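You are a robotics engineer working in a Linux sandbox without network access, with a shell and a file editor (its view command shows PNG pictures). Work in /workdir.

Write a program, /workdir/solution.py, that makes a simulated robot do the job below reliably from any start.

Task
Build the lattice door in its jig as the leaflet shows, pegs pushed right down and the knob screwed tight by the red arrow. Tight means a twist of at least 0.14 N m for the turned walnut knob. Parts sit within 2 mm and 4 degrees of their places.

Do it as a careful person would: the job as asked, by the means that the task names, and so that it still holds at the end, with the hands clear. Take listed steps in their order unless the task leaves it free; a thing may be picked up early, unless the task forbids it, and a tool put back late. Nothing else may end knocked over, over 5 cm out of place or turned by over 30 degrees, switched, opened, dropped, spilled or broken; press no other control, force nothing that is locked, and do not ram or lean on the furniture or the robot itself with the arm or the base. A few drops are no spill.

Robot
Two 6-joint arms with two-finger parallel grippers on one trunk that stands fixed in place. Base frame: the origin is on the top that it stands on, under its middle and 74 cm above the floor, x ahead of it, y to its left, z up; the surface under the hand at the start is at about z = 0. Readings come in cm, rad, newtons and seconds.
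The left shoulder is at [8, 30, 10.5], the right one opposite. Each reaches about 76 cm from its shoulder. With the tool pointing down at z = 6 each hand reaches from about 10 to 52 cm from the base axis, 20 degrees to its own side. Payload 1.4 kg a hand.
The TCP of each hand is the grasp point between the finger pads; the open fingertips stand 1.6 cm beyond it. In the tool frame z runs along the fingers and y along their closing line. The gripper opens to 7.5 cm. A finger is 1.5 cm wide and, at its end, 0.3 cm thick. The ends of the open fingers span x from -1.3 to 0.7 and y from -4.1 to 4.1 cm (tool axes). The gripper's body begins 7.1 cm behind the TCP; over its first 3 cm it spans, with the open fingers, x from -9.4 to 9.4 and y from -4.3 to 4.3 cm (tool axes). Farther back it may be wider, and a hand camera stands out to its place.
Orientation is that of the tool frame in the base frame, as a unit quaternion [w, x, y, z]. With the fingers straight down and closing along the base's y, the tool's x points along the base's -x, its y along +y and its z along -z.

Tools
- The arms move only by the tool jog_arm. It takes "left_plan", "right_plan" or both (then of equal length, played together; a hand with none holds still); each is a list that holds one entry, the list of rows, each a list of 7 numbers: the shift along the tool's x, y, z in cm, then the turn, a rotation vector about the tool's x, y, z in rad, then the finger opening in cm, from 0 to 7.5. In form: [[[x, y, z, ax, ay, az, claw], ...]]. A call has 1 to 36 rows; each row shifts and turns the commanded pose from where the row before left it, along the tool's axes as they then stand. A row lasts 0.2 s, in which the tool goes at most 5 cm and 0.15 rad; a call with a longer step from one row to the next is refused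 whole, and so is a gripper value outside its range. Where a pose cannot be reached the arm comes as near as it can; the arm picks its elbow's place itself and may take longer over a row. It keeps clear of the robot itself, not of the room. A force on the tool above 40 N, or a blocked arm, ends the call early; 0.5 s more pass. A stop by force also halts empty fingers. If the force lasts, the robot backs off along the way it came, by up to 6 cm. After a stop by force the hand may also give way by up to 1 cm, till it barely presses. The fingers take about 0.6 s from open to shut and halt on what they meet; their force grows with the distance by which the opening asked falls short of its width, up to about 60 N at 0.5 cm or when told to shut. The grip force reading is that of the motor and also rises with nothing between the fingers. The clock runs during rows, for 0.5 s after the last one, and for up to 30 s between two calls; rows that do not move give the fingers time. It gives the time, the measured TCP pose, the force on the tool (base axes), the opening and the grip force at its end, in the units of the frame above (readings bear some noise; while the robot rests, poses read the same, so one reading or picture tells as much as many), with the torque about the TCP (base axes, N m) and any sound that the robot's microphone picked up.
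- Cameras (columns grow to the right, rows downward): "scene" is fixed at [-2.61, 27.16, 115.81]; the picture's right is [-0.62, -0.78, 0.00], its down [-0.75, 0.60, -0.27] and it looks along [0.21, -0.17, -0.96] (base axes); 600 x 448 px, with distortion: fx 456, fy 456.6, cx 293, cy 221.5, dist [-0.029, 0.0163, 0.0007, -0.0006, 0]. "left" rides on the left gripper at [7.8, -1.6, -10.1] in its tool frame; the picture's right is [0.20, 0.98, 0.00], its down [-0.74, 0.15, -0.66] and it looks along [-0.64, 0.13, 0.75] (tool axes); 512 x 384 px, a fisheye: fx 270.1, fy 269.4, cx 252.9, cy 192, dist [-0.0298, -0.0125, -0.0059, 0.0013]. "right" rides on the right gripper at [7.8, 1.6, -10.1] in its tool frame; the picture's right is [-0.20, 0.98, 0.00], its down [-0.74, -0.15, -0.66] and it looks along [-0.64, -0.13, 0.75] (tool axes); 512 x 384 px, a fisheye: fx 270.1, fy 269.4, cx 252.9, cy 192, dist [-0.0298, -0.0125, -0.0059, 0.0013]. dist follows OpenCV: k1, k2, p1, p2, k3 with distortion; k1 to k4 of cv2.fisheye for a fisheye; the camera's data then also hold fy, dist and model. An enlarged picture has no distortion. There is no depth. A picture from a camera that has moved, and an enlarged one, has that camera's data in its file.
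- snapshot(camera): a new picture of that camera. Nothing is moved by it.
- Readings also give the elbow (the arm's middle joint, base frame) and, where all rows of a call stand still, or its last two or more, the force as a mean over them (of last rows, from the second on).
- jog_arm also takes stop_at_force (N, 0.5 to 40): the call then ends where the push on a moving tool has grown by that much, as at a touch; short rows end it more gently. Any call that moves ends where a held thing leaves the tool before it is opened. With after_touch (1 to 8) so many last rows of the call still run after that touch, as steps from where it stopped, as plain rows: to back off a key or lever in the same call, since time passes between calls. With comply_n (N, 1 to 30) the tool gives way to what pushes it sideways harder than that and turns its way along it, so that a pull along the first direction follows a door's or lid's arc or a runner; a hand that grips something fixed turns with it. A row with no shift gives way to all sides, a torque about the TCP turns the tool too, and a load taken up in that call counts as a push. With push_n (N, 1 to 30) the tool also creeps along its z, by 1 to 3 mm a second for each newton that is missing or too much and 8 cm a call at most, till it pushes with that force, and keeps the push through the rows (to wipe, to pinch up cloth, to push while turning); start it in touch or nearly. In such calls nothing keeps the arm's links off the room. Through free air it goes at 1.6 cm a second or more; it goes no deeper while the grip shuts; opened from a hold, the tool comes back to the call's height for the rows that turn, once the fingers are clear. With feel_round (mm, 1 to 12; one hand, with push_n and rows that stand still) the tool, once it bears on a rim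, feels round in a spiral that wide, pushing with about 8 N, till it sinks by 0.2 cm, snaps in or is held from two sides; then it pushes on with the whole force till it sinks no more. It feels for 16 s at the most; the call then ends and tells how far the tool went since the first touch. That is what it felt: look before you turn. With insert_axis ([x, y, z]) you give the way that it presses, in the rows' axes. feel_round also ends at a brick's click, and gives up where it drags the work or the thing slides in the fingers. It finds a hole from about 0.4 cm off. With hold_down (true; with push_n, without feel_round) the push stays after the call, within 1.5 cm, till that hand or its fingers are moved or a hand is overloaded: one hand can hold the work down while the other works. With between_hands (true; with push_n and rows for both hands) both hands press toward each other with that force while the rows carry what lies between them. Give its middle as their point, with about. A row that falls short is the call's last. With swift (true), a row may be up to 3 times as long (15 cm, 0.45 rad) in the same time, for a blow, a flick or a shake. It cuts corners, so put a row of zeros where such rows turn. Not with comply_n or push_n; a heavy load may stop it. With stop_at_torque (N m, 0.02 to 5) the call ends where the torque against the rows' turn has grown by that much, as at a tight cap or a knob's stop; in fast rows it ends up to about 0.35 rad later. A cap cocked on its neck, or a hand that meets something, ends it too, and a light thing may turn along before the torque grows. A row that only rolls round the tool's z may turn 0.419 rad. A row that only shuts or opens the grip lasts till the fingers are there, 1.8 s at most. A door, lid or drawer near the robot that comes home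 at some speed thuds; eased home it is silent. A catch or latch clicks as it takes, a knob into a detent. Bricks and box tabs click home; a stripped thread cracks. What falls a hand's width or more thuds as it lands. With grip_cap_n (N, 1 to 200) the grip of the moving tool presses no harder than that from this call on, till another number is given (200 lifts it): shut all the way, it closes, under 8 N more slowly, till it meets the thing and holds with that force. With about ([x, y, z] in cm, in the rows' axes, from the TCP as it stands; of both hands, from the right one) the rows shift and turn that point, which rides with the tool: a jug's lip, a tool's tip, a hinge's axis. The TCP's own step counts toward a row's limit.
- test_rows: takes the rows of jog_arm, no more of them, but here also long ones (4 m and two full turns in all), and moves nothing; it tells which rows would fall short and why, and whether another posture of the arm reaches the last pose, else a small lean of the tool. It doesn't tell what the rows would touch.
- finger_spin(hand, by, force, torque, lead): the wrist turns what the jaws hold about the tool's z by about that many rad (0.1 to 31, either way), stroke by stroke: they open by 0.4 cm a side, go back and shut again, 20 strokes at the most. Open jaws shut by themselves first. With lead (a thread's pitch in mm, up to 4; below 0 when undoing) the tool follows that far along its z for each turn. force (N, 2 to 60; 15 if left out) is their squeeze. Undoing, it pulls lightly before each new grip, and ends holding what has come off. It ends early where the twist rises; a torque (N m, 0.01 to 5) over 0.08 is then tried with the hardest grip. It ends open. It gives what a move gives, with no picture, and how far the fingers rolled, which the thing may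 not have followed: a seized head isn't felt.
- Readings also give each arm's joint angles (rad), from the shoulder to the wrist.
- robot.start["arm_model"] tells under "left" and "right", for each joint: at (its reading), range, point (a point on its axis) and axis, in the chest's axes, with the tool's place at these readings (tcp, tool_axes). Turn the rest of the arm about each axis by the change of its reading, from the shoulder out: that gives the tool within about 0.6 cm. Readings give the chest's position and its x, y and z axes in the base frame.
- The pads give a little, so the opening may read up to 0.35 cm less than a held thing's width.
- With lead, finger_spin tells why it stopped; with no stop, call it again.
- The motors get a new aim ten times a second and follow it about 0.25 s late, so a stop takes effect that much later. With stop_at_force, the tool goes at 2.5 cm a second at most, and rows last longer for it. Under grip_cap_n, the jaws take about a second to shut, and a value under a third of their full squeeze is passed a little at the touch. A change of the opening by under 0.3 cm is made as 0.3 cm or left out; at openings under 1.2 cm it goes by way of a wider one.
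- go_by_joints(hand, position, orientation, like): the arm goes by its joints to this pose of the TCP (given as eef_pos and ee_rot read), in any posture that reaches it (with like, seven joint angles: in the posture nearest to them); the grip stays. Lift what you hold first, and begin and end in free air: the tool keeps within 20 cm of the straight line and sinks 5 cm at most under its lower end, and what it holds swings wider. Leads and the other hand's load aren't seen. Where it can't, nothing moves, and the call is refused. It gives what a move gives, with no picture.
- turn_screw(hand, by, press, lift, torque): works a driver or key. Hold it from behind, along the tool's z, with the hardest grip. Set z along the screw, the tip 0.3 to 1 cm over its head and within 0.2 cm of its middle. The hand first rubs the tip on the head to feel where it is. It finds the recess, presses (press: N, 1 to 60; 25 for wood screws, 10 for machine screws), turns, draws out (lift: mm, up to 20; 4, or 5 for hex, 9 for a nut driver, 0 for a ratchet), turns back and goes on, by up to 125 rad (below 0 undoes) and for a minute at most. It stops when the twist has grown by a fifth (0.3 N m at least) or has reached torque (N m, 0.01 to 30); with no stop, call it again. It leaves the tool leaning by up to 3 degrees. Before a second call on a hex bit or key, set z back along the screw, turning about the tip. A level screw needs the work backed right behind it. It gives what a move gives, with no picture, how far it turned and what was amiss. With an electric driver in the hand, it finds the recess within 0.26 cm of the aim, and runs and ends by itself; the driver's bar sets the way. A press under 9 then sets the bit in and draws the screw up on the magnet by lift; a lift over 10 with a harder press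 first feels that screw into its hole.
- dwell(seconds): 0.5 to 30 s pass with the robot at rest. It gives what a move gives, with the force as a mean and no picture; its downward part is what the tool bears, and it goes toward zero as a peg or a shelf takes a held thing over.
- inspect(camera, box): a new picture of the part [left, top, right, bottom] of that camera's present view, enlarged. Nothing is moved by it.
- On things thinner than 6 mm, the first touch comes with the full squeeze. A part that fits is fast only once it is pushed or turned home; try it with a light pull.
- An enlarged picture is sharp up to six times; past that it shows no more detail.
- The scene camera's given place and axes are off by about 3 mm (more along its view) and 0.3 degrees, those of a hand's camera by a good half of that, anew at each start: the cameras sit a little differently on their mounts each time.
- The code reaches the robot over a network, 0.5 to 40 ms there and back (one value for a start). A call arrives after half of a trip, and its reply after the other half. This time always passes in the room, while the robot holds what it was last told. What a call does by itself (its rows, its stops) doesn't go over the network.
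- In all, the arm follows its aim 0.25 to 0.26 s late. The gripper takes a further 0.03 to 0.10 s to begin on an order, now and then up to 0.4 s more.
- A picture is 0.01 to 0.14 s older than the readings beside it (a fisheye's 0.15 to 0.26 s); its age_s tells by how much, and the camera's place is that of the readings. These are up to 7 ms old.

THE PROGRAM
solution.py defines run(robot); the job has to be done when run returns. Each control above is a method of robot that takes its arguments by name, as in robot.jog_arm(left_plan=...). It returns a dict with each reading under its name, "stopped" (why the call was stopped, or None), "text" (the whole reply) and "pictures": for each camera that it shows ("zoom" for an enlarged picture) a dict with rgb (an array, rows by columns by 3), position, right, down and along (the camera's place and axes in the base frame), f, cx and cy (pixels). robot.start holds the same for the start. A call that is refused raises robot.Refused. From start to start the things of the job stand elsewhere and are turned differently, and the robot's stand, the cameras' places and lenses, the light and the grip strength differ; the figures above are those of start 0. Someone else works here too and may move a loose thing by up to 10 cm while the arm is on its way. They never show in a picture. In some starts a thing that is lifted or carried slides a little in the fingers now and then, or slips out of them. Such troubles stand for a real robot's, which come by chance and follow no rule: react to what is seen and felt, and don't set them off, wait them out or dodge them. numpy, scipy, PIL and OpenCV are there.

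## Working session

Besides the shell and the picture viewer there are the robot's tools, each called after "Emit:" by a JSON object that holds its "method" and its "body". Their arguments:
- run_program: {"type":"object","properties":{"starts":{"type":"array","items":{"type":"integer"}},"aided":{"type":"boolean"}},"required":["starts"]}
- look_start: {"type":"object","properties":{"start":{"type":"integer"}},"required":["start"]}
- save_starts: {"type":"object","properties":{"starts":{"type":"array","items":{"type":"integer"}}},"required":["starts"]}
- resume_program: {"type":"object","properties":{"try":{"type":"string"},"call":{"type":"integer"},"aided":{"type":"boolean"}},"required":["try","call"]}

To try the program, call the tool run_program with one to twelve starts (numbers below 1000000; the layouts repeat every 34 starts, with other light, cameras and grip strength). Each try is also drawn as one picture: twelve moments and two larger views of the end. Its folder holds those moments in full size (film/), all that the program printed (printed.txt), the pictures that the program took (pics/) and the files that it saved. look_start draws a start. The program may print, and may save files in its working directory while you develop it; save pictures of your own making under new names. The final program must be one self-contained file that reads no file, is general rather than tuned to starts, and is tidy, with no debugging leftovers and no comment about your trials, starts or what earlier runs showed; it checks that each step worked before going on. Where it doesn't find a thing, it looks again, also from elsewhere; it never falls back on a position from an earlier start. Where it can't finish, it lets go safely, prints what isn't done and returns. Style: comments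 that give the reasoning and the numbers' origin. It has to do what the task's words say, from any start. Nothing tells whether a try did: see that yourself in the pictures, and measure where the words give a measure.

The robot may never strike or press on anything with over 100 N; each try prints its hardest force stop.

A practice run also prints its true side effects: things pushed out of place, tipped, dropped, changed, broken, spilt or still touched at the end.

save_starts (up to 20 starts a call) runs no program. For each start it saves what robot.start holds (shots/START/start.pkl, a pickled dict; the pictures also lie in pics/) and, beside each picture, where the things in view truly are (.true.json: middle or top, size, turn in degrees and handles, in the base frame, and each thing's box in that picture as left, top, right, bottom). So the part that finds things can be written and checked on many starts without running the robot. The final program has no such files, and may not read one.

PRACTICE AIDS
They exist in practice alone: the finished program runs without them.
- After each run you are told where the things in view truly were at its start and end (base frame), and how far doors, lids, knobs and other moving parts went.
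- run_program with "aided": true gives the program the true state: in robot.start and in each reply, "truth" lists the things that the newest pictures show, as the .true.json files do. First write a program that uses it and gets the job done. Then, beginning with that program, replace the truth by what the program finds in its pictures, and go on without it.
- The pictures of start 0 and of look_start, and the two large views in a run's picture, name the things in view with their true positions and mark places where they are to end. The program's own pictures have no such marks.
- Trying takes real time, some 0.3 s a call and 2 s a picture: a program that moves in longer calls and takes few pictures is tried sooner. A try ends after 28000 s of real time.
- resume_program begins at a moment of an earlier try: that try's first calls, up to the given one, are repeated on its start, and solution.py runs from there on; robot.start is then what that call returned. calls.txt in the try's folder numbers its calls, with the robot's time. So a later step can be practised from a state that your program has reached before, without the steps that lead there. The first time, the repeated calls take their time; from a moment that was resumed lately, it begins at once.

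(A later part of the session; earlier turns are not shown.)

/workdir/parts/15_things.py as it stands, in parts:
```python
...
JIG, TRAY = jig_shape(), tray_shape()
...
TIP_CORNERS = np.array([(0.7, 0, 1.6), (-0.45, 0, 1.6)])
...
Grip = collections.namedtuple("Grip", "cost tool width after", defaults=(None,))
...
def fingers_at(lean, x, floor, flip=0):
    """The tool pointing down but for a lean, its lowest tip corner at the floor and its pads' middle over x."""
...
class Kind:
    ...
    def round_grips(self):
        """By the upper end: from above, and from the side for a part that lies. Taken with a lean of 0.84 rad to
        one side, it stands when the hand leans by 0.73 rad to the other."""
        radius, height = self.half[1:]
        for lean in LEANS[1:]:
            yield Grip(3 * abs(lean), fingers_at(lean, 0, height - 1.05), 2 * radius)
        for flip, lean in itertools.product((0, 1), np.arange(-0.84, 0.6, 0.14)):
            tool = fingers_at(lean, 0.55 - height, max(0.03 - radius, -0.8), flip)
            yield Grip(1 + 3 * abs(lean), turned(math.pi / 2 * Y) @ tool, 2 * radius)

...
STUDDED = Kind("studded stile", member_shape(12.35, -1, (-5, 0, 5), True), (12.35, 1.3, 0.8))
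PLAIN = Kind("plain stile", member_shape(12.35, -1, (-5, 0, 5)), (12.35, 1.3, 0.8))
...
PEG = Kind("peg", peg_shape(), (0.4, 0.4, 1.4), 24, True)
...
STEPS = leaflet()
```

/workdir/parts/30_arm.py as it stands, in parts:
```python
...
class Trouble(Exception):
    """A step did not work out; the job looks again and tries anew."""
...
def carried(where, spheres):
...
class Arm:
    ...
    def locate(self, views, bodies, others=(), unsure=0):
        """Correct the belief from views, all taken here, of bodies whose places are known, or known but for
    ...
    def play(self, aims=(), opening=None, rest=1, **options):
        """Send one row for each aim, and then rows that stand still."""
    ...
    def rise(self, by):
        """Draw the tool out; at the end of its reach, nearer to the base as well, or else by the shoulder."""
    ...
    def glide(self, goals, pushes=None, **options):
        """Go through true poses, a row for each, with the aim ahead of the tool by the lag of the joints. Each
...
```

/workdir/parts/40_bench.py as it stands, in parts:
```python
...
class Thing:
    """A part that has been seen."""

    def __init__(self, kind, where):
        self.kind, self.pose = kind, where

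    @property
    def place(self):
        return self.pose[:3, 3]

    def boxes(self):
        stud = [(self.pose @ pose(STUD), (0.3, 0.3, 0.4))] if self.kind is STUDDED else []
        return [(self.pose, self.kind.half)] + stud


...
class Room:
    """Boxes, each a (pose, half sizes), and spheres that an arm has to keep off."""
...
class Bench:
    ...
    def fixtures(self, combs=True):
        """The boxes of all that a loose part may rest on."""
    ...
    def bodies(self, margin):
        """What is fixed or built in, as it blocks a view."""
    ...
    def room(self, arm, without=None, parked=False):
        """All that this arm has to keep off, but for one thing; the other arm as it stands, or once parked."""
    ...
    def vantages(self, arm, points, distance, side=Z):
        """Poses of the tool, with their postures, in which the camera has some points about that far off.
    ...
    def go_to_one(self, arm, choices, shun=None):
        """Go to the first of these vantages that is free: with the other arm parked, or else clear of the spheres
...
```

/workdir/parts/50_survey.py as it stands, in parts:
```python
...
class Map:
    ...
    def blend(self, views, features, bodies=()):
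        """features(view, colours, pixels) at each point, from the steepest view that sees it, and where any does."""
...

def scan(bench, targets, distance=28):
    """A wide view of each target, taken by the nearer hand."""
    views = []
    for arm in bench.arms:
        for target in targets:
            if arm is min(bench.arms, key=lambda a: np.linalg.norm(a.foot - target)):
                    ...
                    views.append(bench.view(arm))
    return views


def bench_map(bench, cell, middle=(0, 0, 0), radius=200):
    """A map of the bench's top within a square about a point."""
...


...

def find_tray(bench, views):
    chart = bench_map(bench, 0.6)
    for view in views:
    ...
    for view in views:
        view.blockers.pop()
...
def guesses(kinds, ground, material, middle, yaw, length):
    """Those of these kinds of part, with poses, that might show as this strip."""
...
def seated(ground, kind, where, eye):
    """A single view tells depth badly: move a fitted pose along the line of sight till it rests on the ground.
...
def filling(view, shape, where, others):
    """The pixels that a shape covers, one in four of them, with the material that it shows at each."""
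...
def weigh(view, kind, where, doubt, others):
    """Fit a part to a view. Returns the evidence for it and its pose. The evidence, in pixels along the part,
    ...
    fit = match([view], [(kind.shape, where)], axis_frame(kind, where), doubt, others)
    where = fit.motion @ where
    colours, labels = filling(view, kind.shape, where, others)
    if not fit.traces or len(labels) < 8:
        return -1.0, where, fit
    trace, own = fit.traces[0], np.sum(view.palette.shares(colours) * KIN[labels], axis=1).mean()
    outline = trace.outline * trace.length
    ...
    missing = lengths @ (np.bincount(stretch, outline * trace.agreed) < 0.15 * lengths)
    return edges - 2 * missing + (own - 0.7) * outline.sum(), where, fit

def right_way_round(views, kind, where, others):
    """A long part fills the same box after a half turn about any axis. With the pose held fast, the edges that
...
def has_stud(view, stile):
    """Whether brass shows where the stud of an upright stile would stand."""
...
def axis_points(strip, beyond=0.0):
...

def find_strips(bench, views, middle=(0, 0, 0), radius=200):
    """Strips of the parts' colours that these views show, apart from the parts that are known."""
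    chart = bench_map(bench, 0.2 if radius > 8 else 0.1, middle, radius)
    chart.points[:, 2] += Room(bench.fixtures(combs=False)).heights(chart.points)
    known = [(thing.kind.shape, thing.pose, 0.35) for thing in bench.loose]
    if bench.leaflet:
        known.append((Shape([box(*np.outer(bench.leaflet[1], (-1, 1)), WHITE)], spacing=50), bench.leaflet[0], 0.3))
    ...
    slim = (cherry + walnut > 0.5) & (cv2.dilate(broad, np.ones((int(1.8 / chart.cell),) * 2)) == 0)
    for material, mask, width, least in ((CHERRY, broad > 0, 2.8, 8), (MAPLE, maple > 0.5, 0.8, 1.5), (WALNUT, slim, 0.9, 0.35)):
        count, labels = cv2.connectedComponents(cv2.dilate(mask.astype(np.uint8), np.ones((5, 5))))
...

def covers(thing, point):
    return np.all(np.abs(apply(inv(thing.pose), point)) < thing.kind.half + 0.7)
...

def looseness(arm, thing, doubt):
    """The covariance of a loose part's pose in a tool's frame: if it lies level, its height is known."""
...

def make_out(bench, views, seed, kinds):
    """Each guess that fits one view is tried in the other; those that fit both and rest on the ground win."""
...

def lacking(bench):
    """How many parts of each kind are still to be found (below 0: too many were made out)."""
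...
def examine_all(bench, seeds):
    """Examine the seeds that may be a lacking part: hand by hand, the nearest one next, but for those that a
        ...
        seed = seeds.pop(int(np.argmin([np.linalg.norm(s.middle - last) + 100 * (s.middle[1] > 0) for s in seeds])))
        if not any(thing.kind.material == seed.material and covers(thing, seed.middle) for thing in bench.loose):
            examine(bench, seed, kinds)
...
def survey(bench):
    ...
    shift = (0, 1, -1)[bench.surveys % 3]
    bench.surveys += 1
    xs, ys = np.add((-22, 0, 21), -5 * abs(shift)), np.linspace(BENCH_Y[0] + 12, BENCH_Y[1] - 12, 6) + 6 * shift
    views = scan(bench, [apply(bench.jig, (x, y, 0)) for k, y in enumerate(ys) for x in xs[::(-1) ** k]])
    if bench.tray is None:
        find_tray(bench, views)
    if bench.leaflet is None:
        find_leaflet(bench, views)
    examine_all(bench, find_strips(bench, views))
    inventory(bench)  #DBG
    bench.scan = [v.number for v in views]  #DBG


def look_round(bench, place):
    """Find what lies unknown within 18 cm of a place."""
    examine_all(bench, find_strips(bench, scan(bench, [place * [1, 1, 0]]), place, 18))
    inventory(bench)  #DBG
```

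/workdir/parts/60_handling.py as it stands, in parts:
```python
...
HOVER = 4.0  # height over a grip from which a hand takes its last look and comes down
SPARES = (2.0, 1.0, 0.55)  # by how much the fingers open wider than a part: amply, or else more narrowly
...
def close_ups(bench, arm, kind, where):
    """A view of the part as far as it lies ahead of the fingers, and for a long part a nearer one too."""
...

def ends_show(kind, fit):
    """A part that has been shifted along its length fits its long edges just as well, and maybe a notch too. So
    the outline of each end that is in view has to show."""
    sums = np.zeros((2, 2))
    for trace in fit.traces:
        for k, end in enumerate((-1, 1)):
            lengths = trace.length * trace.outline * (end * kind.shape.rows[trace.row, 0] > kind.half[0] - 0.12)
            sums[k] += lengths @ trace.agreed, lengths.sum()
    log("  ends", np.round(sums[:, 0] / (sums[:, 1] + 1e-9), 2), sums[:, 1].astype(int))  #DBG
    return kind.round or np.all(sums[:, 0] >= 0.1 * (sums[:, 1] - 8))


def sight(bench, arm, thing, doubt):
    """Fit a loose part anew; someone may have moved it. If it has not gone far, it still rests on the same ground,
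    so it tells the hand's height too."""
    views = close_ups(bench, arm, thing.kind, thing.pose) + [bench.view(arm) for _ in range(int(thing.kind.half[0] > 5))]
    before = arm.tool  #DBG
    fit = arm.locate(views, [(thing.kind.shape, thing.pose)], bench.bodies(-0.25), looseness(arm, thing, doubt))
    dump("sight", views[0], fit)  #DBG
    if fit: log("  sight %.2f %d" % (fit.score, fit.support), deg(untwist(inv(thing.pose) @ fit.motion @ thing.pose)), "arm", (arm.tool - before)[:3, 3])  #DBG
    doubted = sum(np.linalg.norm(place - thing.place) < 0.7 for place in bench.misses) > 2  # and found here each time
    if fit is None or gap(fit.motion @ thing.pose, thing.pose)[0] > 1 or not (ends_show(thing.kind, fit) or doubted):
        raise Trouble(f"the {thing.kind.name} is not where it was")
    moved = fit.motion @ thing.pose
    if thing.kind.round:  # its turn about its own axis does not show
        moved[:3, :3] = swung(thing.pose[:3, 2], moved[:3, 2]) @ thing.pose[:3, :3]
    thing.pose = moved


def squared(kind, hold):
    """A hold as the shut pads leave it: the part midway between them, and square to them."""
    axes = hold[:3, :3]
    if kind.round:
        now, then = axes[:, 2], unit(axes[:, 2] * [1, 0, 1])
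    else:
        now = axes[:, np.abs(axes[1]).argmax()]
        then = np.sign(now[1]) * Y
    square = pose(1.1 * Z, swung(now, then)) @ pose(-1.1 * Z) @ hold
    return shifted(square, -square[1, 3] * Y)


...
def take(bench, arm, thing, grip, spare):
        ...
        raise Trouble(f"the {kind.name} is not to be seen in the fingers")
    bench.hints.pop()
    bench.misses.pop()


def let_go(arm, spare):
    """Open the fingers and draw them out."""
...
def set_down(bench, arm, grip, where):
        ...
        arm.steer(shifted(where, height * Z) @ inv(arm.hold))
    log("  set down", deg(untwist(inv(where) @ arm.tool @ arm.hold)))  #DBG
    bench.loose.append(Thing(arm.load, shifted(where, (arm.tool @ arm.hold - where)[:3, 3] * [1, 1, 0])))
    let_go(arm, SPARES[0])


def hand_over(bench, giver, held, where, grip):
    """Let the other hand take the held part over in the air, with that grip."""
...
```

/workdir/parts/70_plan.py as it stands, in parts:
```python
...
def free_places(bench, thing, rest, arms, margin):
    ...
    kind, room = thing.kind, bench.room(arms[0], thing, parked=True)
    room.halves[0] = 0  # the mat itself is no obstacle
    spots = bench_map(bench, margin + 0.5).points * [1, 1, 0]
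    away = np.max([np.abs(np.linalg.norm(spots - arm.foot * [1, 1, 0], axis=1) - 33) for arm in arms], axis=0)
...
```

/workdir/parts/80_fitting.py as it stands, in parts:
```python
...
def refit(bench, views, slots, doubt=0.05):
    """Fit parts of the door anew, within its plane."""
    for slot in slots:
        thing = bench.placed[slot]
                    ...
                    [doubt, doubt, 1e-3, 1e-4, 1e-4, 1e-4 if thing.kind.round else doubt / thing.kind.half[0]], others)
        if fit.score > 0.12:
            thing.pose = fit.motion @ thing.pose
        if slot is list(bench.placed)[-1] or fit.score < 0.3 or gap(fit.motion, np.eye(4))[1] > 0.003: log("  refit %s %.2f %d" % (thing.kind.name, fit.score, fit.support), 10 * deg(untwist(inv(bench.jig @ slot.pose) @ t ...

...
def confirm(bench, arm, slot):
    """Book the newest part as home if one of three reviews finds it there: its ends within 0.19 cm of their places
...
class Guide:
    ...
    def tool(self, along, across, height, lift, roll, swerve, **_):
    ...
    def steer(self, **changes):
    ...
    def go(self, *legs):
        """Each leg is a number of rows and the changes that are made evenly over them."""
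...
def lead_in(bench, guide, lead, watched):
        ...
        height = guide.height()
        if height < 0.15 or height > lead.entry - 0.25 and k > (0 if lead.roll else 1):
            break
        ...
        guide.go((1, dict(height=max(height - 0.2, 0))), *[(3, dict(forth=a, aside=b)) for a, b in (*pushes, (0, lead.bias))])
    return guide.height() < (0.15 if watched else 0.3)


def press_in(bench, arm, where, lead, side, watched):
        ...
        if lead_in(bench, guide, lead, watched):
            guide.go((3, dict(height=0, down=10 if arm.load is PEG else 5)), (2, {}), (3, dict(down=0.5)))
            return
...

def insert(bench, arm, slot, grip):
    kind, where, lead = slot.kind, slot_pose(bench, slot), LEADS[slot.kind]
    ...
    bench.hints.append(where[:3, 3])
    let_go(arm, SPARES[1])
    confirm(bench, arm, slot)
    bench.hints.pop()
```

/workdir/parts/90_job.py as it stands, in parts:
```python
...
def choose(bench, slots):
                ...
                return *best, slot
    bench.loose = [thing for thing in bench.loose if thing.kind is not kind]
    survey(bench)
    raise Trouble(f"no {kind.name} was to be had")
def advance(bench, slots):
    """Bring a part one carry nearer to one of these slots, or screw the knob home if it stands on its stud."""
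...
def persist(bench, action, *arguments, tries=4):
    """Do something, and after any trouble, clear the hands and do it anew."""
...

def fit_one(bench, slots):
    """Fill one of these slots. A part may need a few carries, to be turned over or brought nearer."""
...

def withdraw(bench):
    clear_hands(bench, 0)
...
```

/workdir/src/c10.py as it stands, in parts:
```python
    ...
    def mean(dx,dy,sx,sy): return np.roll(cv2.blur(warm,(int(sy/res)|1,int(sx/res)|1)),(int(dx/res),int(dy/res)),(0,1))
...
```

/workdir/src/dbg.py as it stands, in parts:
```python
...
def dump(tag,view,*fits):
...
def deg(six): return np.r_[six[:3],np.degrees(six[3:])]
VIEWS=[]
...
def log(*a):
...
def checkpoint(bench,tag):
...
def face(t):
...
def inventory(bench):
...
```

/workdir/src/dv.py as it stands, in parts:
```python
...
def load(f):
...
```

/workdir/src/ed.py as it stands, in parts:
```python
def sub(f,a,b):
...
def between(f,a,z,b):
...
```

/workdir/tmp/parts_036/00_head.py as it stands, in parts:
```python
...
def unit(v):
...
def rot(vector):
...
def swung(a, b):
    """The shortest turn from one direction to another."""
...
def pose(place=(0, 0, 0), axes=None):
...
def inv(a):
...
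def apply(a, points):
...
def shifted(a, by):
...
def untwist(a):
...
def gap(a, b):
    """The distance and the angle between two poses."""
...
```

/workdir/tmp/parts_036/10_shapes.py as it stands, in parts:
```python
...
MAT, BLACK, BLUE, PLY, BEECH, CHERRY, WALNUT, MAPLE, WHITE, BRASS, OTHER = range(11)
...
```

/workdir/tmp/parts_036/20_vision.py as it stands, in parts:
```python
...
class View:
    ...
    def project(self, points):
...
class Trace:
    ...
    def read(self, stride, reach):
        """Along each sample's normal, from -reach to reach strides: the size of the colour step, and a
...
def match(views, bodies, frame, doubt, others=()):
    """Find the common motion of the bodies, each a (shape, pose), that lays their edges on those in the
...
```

```bash
cd /workdir; rm -rf tmp/parts_037; cp -r parts tmp/parts_037; cat src/ed.py; python3 - <<'EOF'
exec(open('/workdir/src/ed.py').read())
# ---- pegs
sub('15_things.py','''            yield Grip(3 * abs(lean), fingers_at(lean, 0, height - 1.05), 2 * radius)''',
'''            yield Grip(3 * abs(lean), fingers_at(lean, 0, height - (0.9 if radius < 1 else 1.05)), 2 * radius)''')
sub('80_fitting.py','''        if height < 0.15 or height > lead.entry - 0.25 and k > (0 if lead.roll else 1):''',
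'''        if height < (0.5 if kind is PEG else 0.15) or height > lead.entry - 0.25 and k > (0 if lead.roll else 1):''')
sub('80_fitting.py','''    return guide.height() < (0.15 if watched else 0.3)
''','''    # A peg that has entered is never pulled out again, as the rail may come along; it is tamped down afterward.
    return guide.height() < (1.1 if kind is PEG else 0.15 if watched else 0.3)
''')
sub('80_fitting.py','''guide.go((3, dict(height=0, down=10 if arm.load is PEG else 5)), (2, {}), (3, dict(down=0.5)))''',
'''guide.go((3, dict(height=0, down=5)), (2, {}), (3, dict(down=0.5)))''')
sub('80_fitting.py','''def insert(bench, arm, slot, grip):''','''def tamp(arm, where):
    """Push a peg right down with the shut fingertips, which may have met the rail while they held it."""
    axes = arm.tool[:3, :3]
    heights = TIP_CORNERS @ axes[2]
    tip = TIP_CORNERS[heights < heights.min() + 0.1].mean(axis=0)
    home = pose(where[:3, 3] + PEG.half[2] * Z - axes @ tip, axes)
    arm.play(opening=0)
    for height in (2.2, 1.5):
        arm.steer(shifted(home, height * Z))
    ramp = [(1.1, 0), (0.7, 0), (0.3, 0), (0, 0), (0, 4), (0, 8), (0, 12), (0, 12), (0, 12), (0, 6)]  # cm and N
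    arm.glide([shifted(home, height * Z) for height, _ in ramp], [(tip, -force * Z) for _, force in ramp])
    log("  tamp", 10 * (arm.tool - home)[:3, 3])  #DBG
    arm.rise(HOVER)


def insert(bench, arm, slot, grip):''')
sub('80_fitting.py','''    let_go(arm, SPARES[1])
    confirm(bench, arm, slot)''','''    let_go(arm, SPARES[1])
    if kind is PEG:
        tamp(arm, where)
    confirm(bench, arm, slot)''')
# ---- a part that has come out again
sub('80_fitting.py','''    """Fit parts of the door anew, within its plane."""
    for slot in slots:''','''    """Fit parts of the door anew, within its plane. One that is in full view and does not show has come out."""
    for slot in list(slots):''')
sub('80_fitting.py','''        if fit.score > 0.12:
            thing.pose = fit.motion @ thing.pose
''','''        if fit.score < 0.17 and fit.support > 150:
            del bench.placed[slot]
            raise Trouble(f"the {thing.kind.name} has come out again")
        if fit.score > 0.12:
            thing.pose = fit.motion @ thing.pose
''')
# ---- sight
between('60_handling.py','def ends_show(','def squared(','''def ends_show(kind, fit):
    """A part that has been shifted along its length fits its long edges just as well, and maybe a notch too. So
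    the outline across the end that is best in view has to show, and the other if it is over 25 px long."""
    lengths, agreed = np.zeros((2, 2))
    for trace in fit.traces:
        rows = kind.shape.rows[trace.row]
        across = trace.length * trace.outline * (np.abs(unit(rows[:, 3:6])[:, 0]) < 0.8)
        ends = across * (np.outer((-1, 1), rows[:, 0]) > kind.half[0] - 0.25)
        lengths, agreed = lengths + ends.sum(axis=1), agreed + ends @ trace.agreed
    fit.ends = np.round(agreed / (lengths + 1e-9), 2), lengths.astype(int)  #DBG
    return np.all(agreed >= 0.12 * lengths * (lengths >= min(lengths.max(), 25)))


def slid(views, kind, where, others):
    """Few edges tell where a part lies along its length, so a fit may miss that; try it at one place after another."""
    starts = [where @ pose(along * X) for along in np.arange(-1.5, 1.6, 0.25)]
    fits = [match(views, [(kind.shape, start)], start, [0.1, 0.02, 0.02, 0.005, 0.002, 0.002], others) for start in starts]
    found = [(fit.score, fit.motion @ start) for fit, start in zip(fits, starts) if fit.sound and ends_show(kind, fit)]
    log("  slid", [(round(s, 2), round((inv(where) @ w)[0, 3], 2)) for s, w in found])  #DBG
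    return max(found, key=lambda entry: entry[0], default=(0, None))[1]


def sight(bench, arm, thing, doubt):
    """Fit a loose part anew; someone may have moved it. If it has not gone far, it still rests on the same ground,
    so it tells the hand's height too."""
    kind, others = thing.kind, bench.bodies(-0.25)
    views = close_ups(bench, arm, kind, thing.pose) + [bench.view(arm) for _ in range(int(kind.half[0] > 5))]
    before = arm.tool  #DBG
    fit = arm.locate(views, [(kind.shape, thing.pose)], others, looseness(arm, thing, doubt))
    dump("sight", views[0], fit)  #DBG
    if fit: log("  sight %.2f %d" % (fit.score, fit.support), deg(untwist(inv(thing.pose) @ fit.motion @ thing.pose)), "arm", (arm.tool - before)[:3, 3], "ends", kind.round or (ends_show(kind, fit), *fit.ends))  #DBG
    moved = fit and fit.motion @ thing.pose
    doubted = sum(np.linalg.norm(place - thing.place) < 0.7 for place in bench.misses) > 2  # and found here each time
    if fit and kind.round:  # its turn about its own axis does not show
        moved[:3, :3] = swung(thing.pose[:3, 2], moved[:3, 2]) @ thing.pose[:3, :3]
    elif fit and not (ends_show(kind, fit) or doubted):
        moved = slid(views, kind, moved, others)
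    if moved is None or np.any(np.abs((inv(thing.pose) @ moved)[:3, 3]) > (1 if kind.round else 1.5, 1, 1)):
        raise Trouble(f"the {kind.name} is not where it was")
    thing.pose = moved


''')
sub('60_handling.py','''    bench.hints.pop()
    bench.misses.pop()
''','''    bench.hints.pop()
    bench.misses = [place for place in bench.misses if np.linalg.norm(place - bench.misses[-1]) > 2]
''')
sub('60_handling.py','''    log("  set down", deg(untwist(inv(where) @ arm.tool @ arm.hold)))  #DBG
''','''    log("  set down", deg(untwist(inv(where) @ arm.tool @ arm.hold)))  #DBG
    if (arm.tool @ arm.hold - where)[2, 3] > 0.9:
        bench.misses.append(where[:3, 3])
        bench.hints.append(where[:3, 3])
        raise Trouble(f"something lies under the {arm.load.name}")
''')
sub('70_plan.py','''    room.halves[0] = 0  # the mat itself is no obstacle
''','''    room.halves[0] = 0  # the mat itself is no obstacle, but any place where a hand has failed is
    room.spheres = np.vstack([room.spheres] + [(*place, 1) for place in bench.misses])
''')
# ---- survey
sub('40_bench.py','''    """A part that has been seen."""

    def __init__(self, kind, where):
        self.kind, self.pose = kind, where
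''','''    """A part that has been seen, and the evidence with which it was made out."""

    def __init__(self, kind, where, evidence=0.0):
        self.kind, self.pose, self.evidence = kind, where, evidence
''')
between('50_survey.py','def scan(','def bench_map(','''def bearings(bench, arm):
    """A wide view. Where the jig or the tray is near in it, they put the hand's place right, so that what is seen
    from here lies truly among their walls."""
    view = bench.view(arm)
    landmarks = [(shape, where) for shape, where in ((JIG, bench.jig), (TRAY, bench.tray)) if where is not None
                 and view.inside(view.project(where[:3, 3]), 40) and gap(where, view.camera)[0] < 45]
    if landmarks:
        before = arm.tool  #DBG
        fit = arm.locate([view], landmarks, [(t.kind.shape, t.pose, 0.1) for t in (*bench.loose, *bench.placed.values())])
        log("  bearings", arm.name, len(landmarks), fit and "%.2f %d" % (fit.score, fit.support), (arm.tool - before)[:3, 3])  #DBG
    return view


def nearer_arm(bench, place):
    return min(bench.arms, key=lambda arm: np.linalg.norm(arm.foot - place))


def scan(bench, targets):
    """A wide view of each target, taken by the nearer hand."""
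    views = []
    for arm, target in itertools.product(bench.arms, targets):
        if arm is nearer_arm(bench, target):
            if any(bench.go_to_one(arm, bench.vantages(arm, target, distance)) for distance in (28, 36)):
                views.append(bearings(bench, arm))
    return views


''')
between('50_survey.py','def covers(','def looseness(','''def covered(thing, strip):
    """The share of a strip that a part of its material explains."""
    inside = np.abs(apply(inv(thing.pose), axis_points(strip, -0.1 * strip.length))) < thing.kind.half + 1
    return inside.all(axis=1).mean() * (thing.kind.material == strip.material)


def overlap(a, b):
    """Whether much of one part lies over or under the other, or in it."""
    one, other = carried(a.pose, a.kind.spheres), carried(b.pose, b.kind.spheres)
    touching = cdist(one[:, :2], other[:, :2]) - one[:, 3:] - other[:, 3] < 0.1
    return a.kind.material == b.kind.material and max(touching.any(axis=0).mean(), touching.any(axis=1).mean()) > 0.4


def examine(bench, seed, kinds):
    """Look at a strip from half a radian to either side, where notches show as gaps and a standing peg differs
    from a lying one, and if need be from above. Add the parts that it is made of; those that were thought to lie
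    there have to stand up to them."""
    arm, ends, views, found = nearer_arm(bench, seed.middle), axis_points(seed, 2.5), [], []
    rivals = [thing for thing in bench.loose if covered(thing, seed)]
    for slant in (-0.55, 0.55, 0):
        side = rot(seed.yaw * Z) @ rot(slant * X) @ Z
        if not found and any(bench.go_to_one(arm, bench.vantages(arm, ends, distance + 0.3 * seed.length, side))
                             for distance in (17, 23, 30)):
            bearings(bench, arm)
            views.append(bench.view(arm, np.vstack([ends + 2.5 * way for way in (X, Y, -X, -Y, Z)])))
            views[-1].seed = seed  #DBG
            found = make_out(bench, views, seed, kinds, rivals) if len(views) > 1 else []
    log("id", seed.middle, len(views), [(t.kind.name[:5], face(t), int(t.evidence), t.dbg[2]) for t in sorted(found, key=lambda t: -t.evidence)[:4]], [(t.kind.name[:5], int(t.evidence)) for t in rivals])  #DBG
    bench.loose, others = [thing for thing in bench.loose if thing not in rivals], bench.bodies(-0.25)
    for thing in sorted(found + rivals, key=lambda thing: -thing.evidence):
        if any(overlap(thing, known) for known in bench.loose + [t for t in bench.placed.values() if t.place[2] + 0.5 > thing.place[2]]):
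            continue
        bench.loose.append(thing)
        if thing in found: dump("id", *thing.dbg[:2]); del thing.dbg  #DBG
        if thing in found and thing.kind.half[0] > 5:
            thing.pose = right_way_round(views, thing.kind, thing.pose, others)
            if thing.kind in (STUDDED, PLAIN) and thing.pose[2, 2] > 0.9:
                thing.kind = STUDDED if any(has_stud(view, thing.pose) for view in views) else PLAIN
            arm.locate(views[-1:], [(thing.kind.shape, thing.pose)], others, looseness(arm, thing, 0.3))


''')
between('50_survey.py','def make_out(','def lacking(','''def make_out(bench, views, seed, kinds, rivals):
    """The parts that a strip may be. A guess that fits one view has to fit another, and should rest on the ground."""
    ground, others, found = Room(bench.fixtures(combs=False)), bench.bodies(-0.25), []
    for view in views:
        for strip in find_strips(bench, [view], seed.middle, seed.length / 2 + 5, rivals):
            if strip.material != seed.material or cdist(axis_points(strip), axis_points(seed)).min() > 2:
                continue
            doubt = [0.5, 0.35, 0.2, 0.1, 0.02 + 0.1 / strip.length, 0.02 + 0.2 / strip.length]
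            tried = [(*weigh(view, kind, where, doubt, others), kind) for kind, where in guesses(kinds, ground, *strip)]
            for (evidence, where, kind), other in itertools.product(sorted(tried, key=lambda entry: -entry[0])[:4], views):
                if evidence > 0 and other is not view:
                    more, second = weigh(other, kind, where, [0.25] * 3 + [0.05, 0.02, 0.02], others)
                    rest, afloat = seated(ground, kind, blend(where, second, 0.5), (view.camera + other.camera)[:3, 3] / 2)
                    doubtful = (gap(where, second)[0] / 1.2) ** 2 + np.clip((afloat - 0.5) / 1.4, 0, 0.7) ** 2
                    if more > 0:
                        found.append(Thing(kind, rest, (evidence + more) * math.exp(-doubtful)))
                        found[-1].dbg = other, weigh.fit, (int(evidence), int(more), round(gap(where, second)[0], 1), round(float(afloat), 1))  #DBG
    return found


''')
sub('50_survey.py','''    where = fit.motion @ where
    colours, labels = filling(view, kind.shape, where, others)
    if not fit.traces or len(labels) < 8:
        return -1.0, where, fit''','''    weigh.fit = fit  #DBG
    where = fit.motion @ where
    colours, labels = filling(view, kind.shape, where, others)
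    if not fit.traces or len(labels) < 8:
        return -1.0, where''')
sub('50_survey.py','''        return -1.0, where, fit
''','''        return -1.0, where
''')
sub('50_survey.py','''(own - 0.7) * outline.sum(), where, fit''','''(own - 0.7) * outline.sum(), where''')
sub('50_survey.py','''def find_strips(bench, views, middle=(0, 0, 0), radius=200):
    """Strips of the parts' colours that these views show, apart from the parts that are known."""
    chart = bench_map(bench, 0.2 if radius > 8 else 0.1, middle, radius)''','''def find_strips(bench, views, middle=(0, 0, 0), radius=200, doubted=()):
    """Strips of the parts' colours that these views show, apart from the parts that are known and not doubted."""
    chart = bench_map(bench, 0.2 if radius > 8 else 0.1, middle, radius)''')
sub('50_survey.py','''for thing in bench.loose]
    if bench.leaflet:''','''for thing in bench.loose if thing not in doubted]
    if bench.leaflet:''')
sub('50_survey.py','''(WALNUT, slim, 0.9, 0.35)):''','''(WALNUT, slim, 0.9, 0.27)):''')
sub('50_survey.py','''        if not any(thing.kind.material == seed.material and covers(thing, seed.middle) for thing in bench.loose):''',
'''        if all(covered(thing, seed) < 1 for thing in bench.loose):''')
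sub('50_survey.py','''    bench.surveys += 1
''','''    bench.surveys += 1
    bench.loose = [thing for thing in bench.loose if lacking(bench)[thing.kind] >= 0]  # of too many, one is wrong
''')
sub('50_survey.py','''    if bench.tray is None:
        find_tray(bench, views)
''','''    find_tray(bench, views)
''')
between('50_survey.py','def look_round(','    inventory(bench)  #DBG\n\n','''def look_round(bench, place):
    """Find what lies unknown within 18 cm of a place, and in an enlarged picture what is small and nearer."""
    place = place * [1, 1, 0]
    views = scan(bench, [place])
    if views:
        near = bench.view(nearer_arm(bench, place), place + 12 * np.array([X, Y, -X, -Y]))
        examine_all(bench, find_strips(bench, [near] + views, place, 18))
''')
# ---- job
sub('90_job.py','''    bench.loose = [thing for thing in bench.loose if thing.kind is not kind]
''','''    bench.loose = [thing for thing in bench.loose if thing.kind.material != kind.material]
''')
between('90_job.py','def fit_one(','def withdraw(','''def open_slots(bench):
    """What is left of the leaflet's first step that is not done."""
    return next(filter(None, ([slot for slot in step if slot not in bench.placed] for step in STEPS)), [])


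def fit_one(bench):
    """Fill one more slot. A part may need a few carries, to be turned over or brought nearer."""
    for _ in range(10):
        VIEWS.clear()  #DBG
        while bench.hints:
            look_round(bench, bench.hints.pop())
        slots = open_slots(bench)
        if slots:
            advance(bench, slots)
        if not slots or slots != open_slots(bench):
            return
    raise Trouble(f"the {slots[0].kind.name} does not get to its place")


def build(bench):
    """Work through the leaflet: 17 parts, and a few more rounds for any that come out again."""
    for _ in range(24):
        if not open_slots(bench):
            return
        if open_slots(bench) in STEPS: checkpoint(bench, open_slots(bench)[0].kind.name)  #DBG
        bench.setbacks = 0
        persist(bench, fit_one, tries=12)
    raise Trouble("parts come out again and again")


''')
EOF
grep -n "open_slots" parts/*.py; sed -n '/^def look_round/,$p' parts/50_survey.py; python3 build.py final && python3 src/names.py; python3 build.py
```

```text
def sub(f,a,b):
    s=open('/workdir/parts/'+f).read();assert s.count(a)==1,(f,a,s.count(a));open('/workdir/parts/'+f,'w').write(s.replace(a,b))
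def between(f,a,z,b):
    s=open('/workdir/parts/'+f).read();assert s.count(a)==1,(f,a,s.count(a));i=s.index(a);j=s.index(z,i+1) if z else len(s);open('/workdir/parts/'+f,'w').write(s[:i]+b+s[j:])
parts/50_survey.py:458:    open_slots = [slot.kind for step in STEPS for slot in step if slot not in bench.placed]
parts/50_survey.py:459:    return {kind: open_slots.count(kind) - sum(thing.kind is kind for thing in bench.loose) for kind in KINDS}
parts/90_job.py:103:def open_slots(bench):
parts/90_job.py:114:        slots = open_slots(bench)
parts/90_job.py:117:        if not slots or slots != open_slots(bench):
parts/90_job.py:125:        if not open_slots(bench):
parts/90_job.py:127:        if open_slots(bench) in STEPS: checkpoint(bench, open_slots(bench)[0].kind.name)  #DBG
def look_round(bench, place):
    """Find what lies unknown within 18 cm of a place, and in an enlarged picture what is small and nearer."""
    place = place * [1, 1, 0]
    views = scan(bench, [place])
    if views:
        near = bench.view(nearer_arm(bench, place), place + 12 * np.array([X, Y, -X, -Y]))
        examine_all(bench, find_strips(bench, [near] + views, place, 18))
    inventory(bench)  #DBG


unused globals {'wrap', 'finger_shape', 'MAT'}
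unused attrs {'body', 'radius'} unused methods {'__init__'}
unused in bearings {'fit'}
unused in seated {'angle'}
unused in align {'before'}
lines 2550 long 41 140
```

```bash
cd /workdir && wc -l parts/* && ls runs | tail -15 && cat build.py
```

```text
   107 parts/00_head.py
    86 parts/10_shapes.py
   212 parts/15_things.py
   250 parts/20_vision.py
   385 parts/30_arm.py
   207 parts/40_bench.py
   499 parts/50_survey.py
   195 parts/60_handling.py
   153 parts/70_plan.py
   258 parts/80_fitting.py
   111 parts/85_knob.py
   157 parts/90_job.py
  2620 total
034_start8
035_start1
036_start1
037_start0
037_start13
037_start14
037_start15
037_start2
037_start22
037_start29
037_start3
037_start30
037_start5
037_start8
037_start9
import glob,sys,re
src=''.join(open(f).read() for f in sorted(glob.glob('/workdir/parts/*.py')))
args=sys.argv[1:]
if args and args[0]=='final':
    src=''.join(l for l in src.splitlines(True) if '#DBG' not in l)
else:
    src+='\n'+open('/workdir/src/dbg.py').read()
    for a in args: src+='\n'+open(a).read()
open('/workdir/solution.py','w').write(src.rstrip()+'\n')
compile(src,'solution.py','exec')
```

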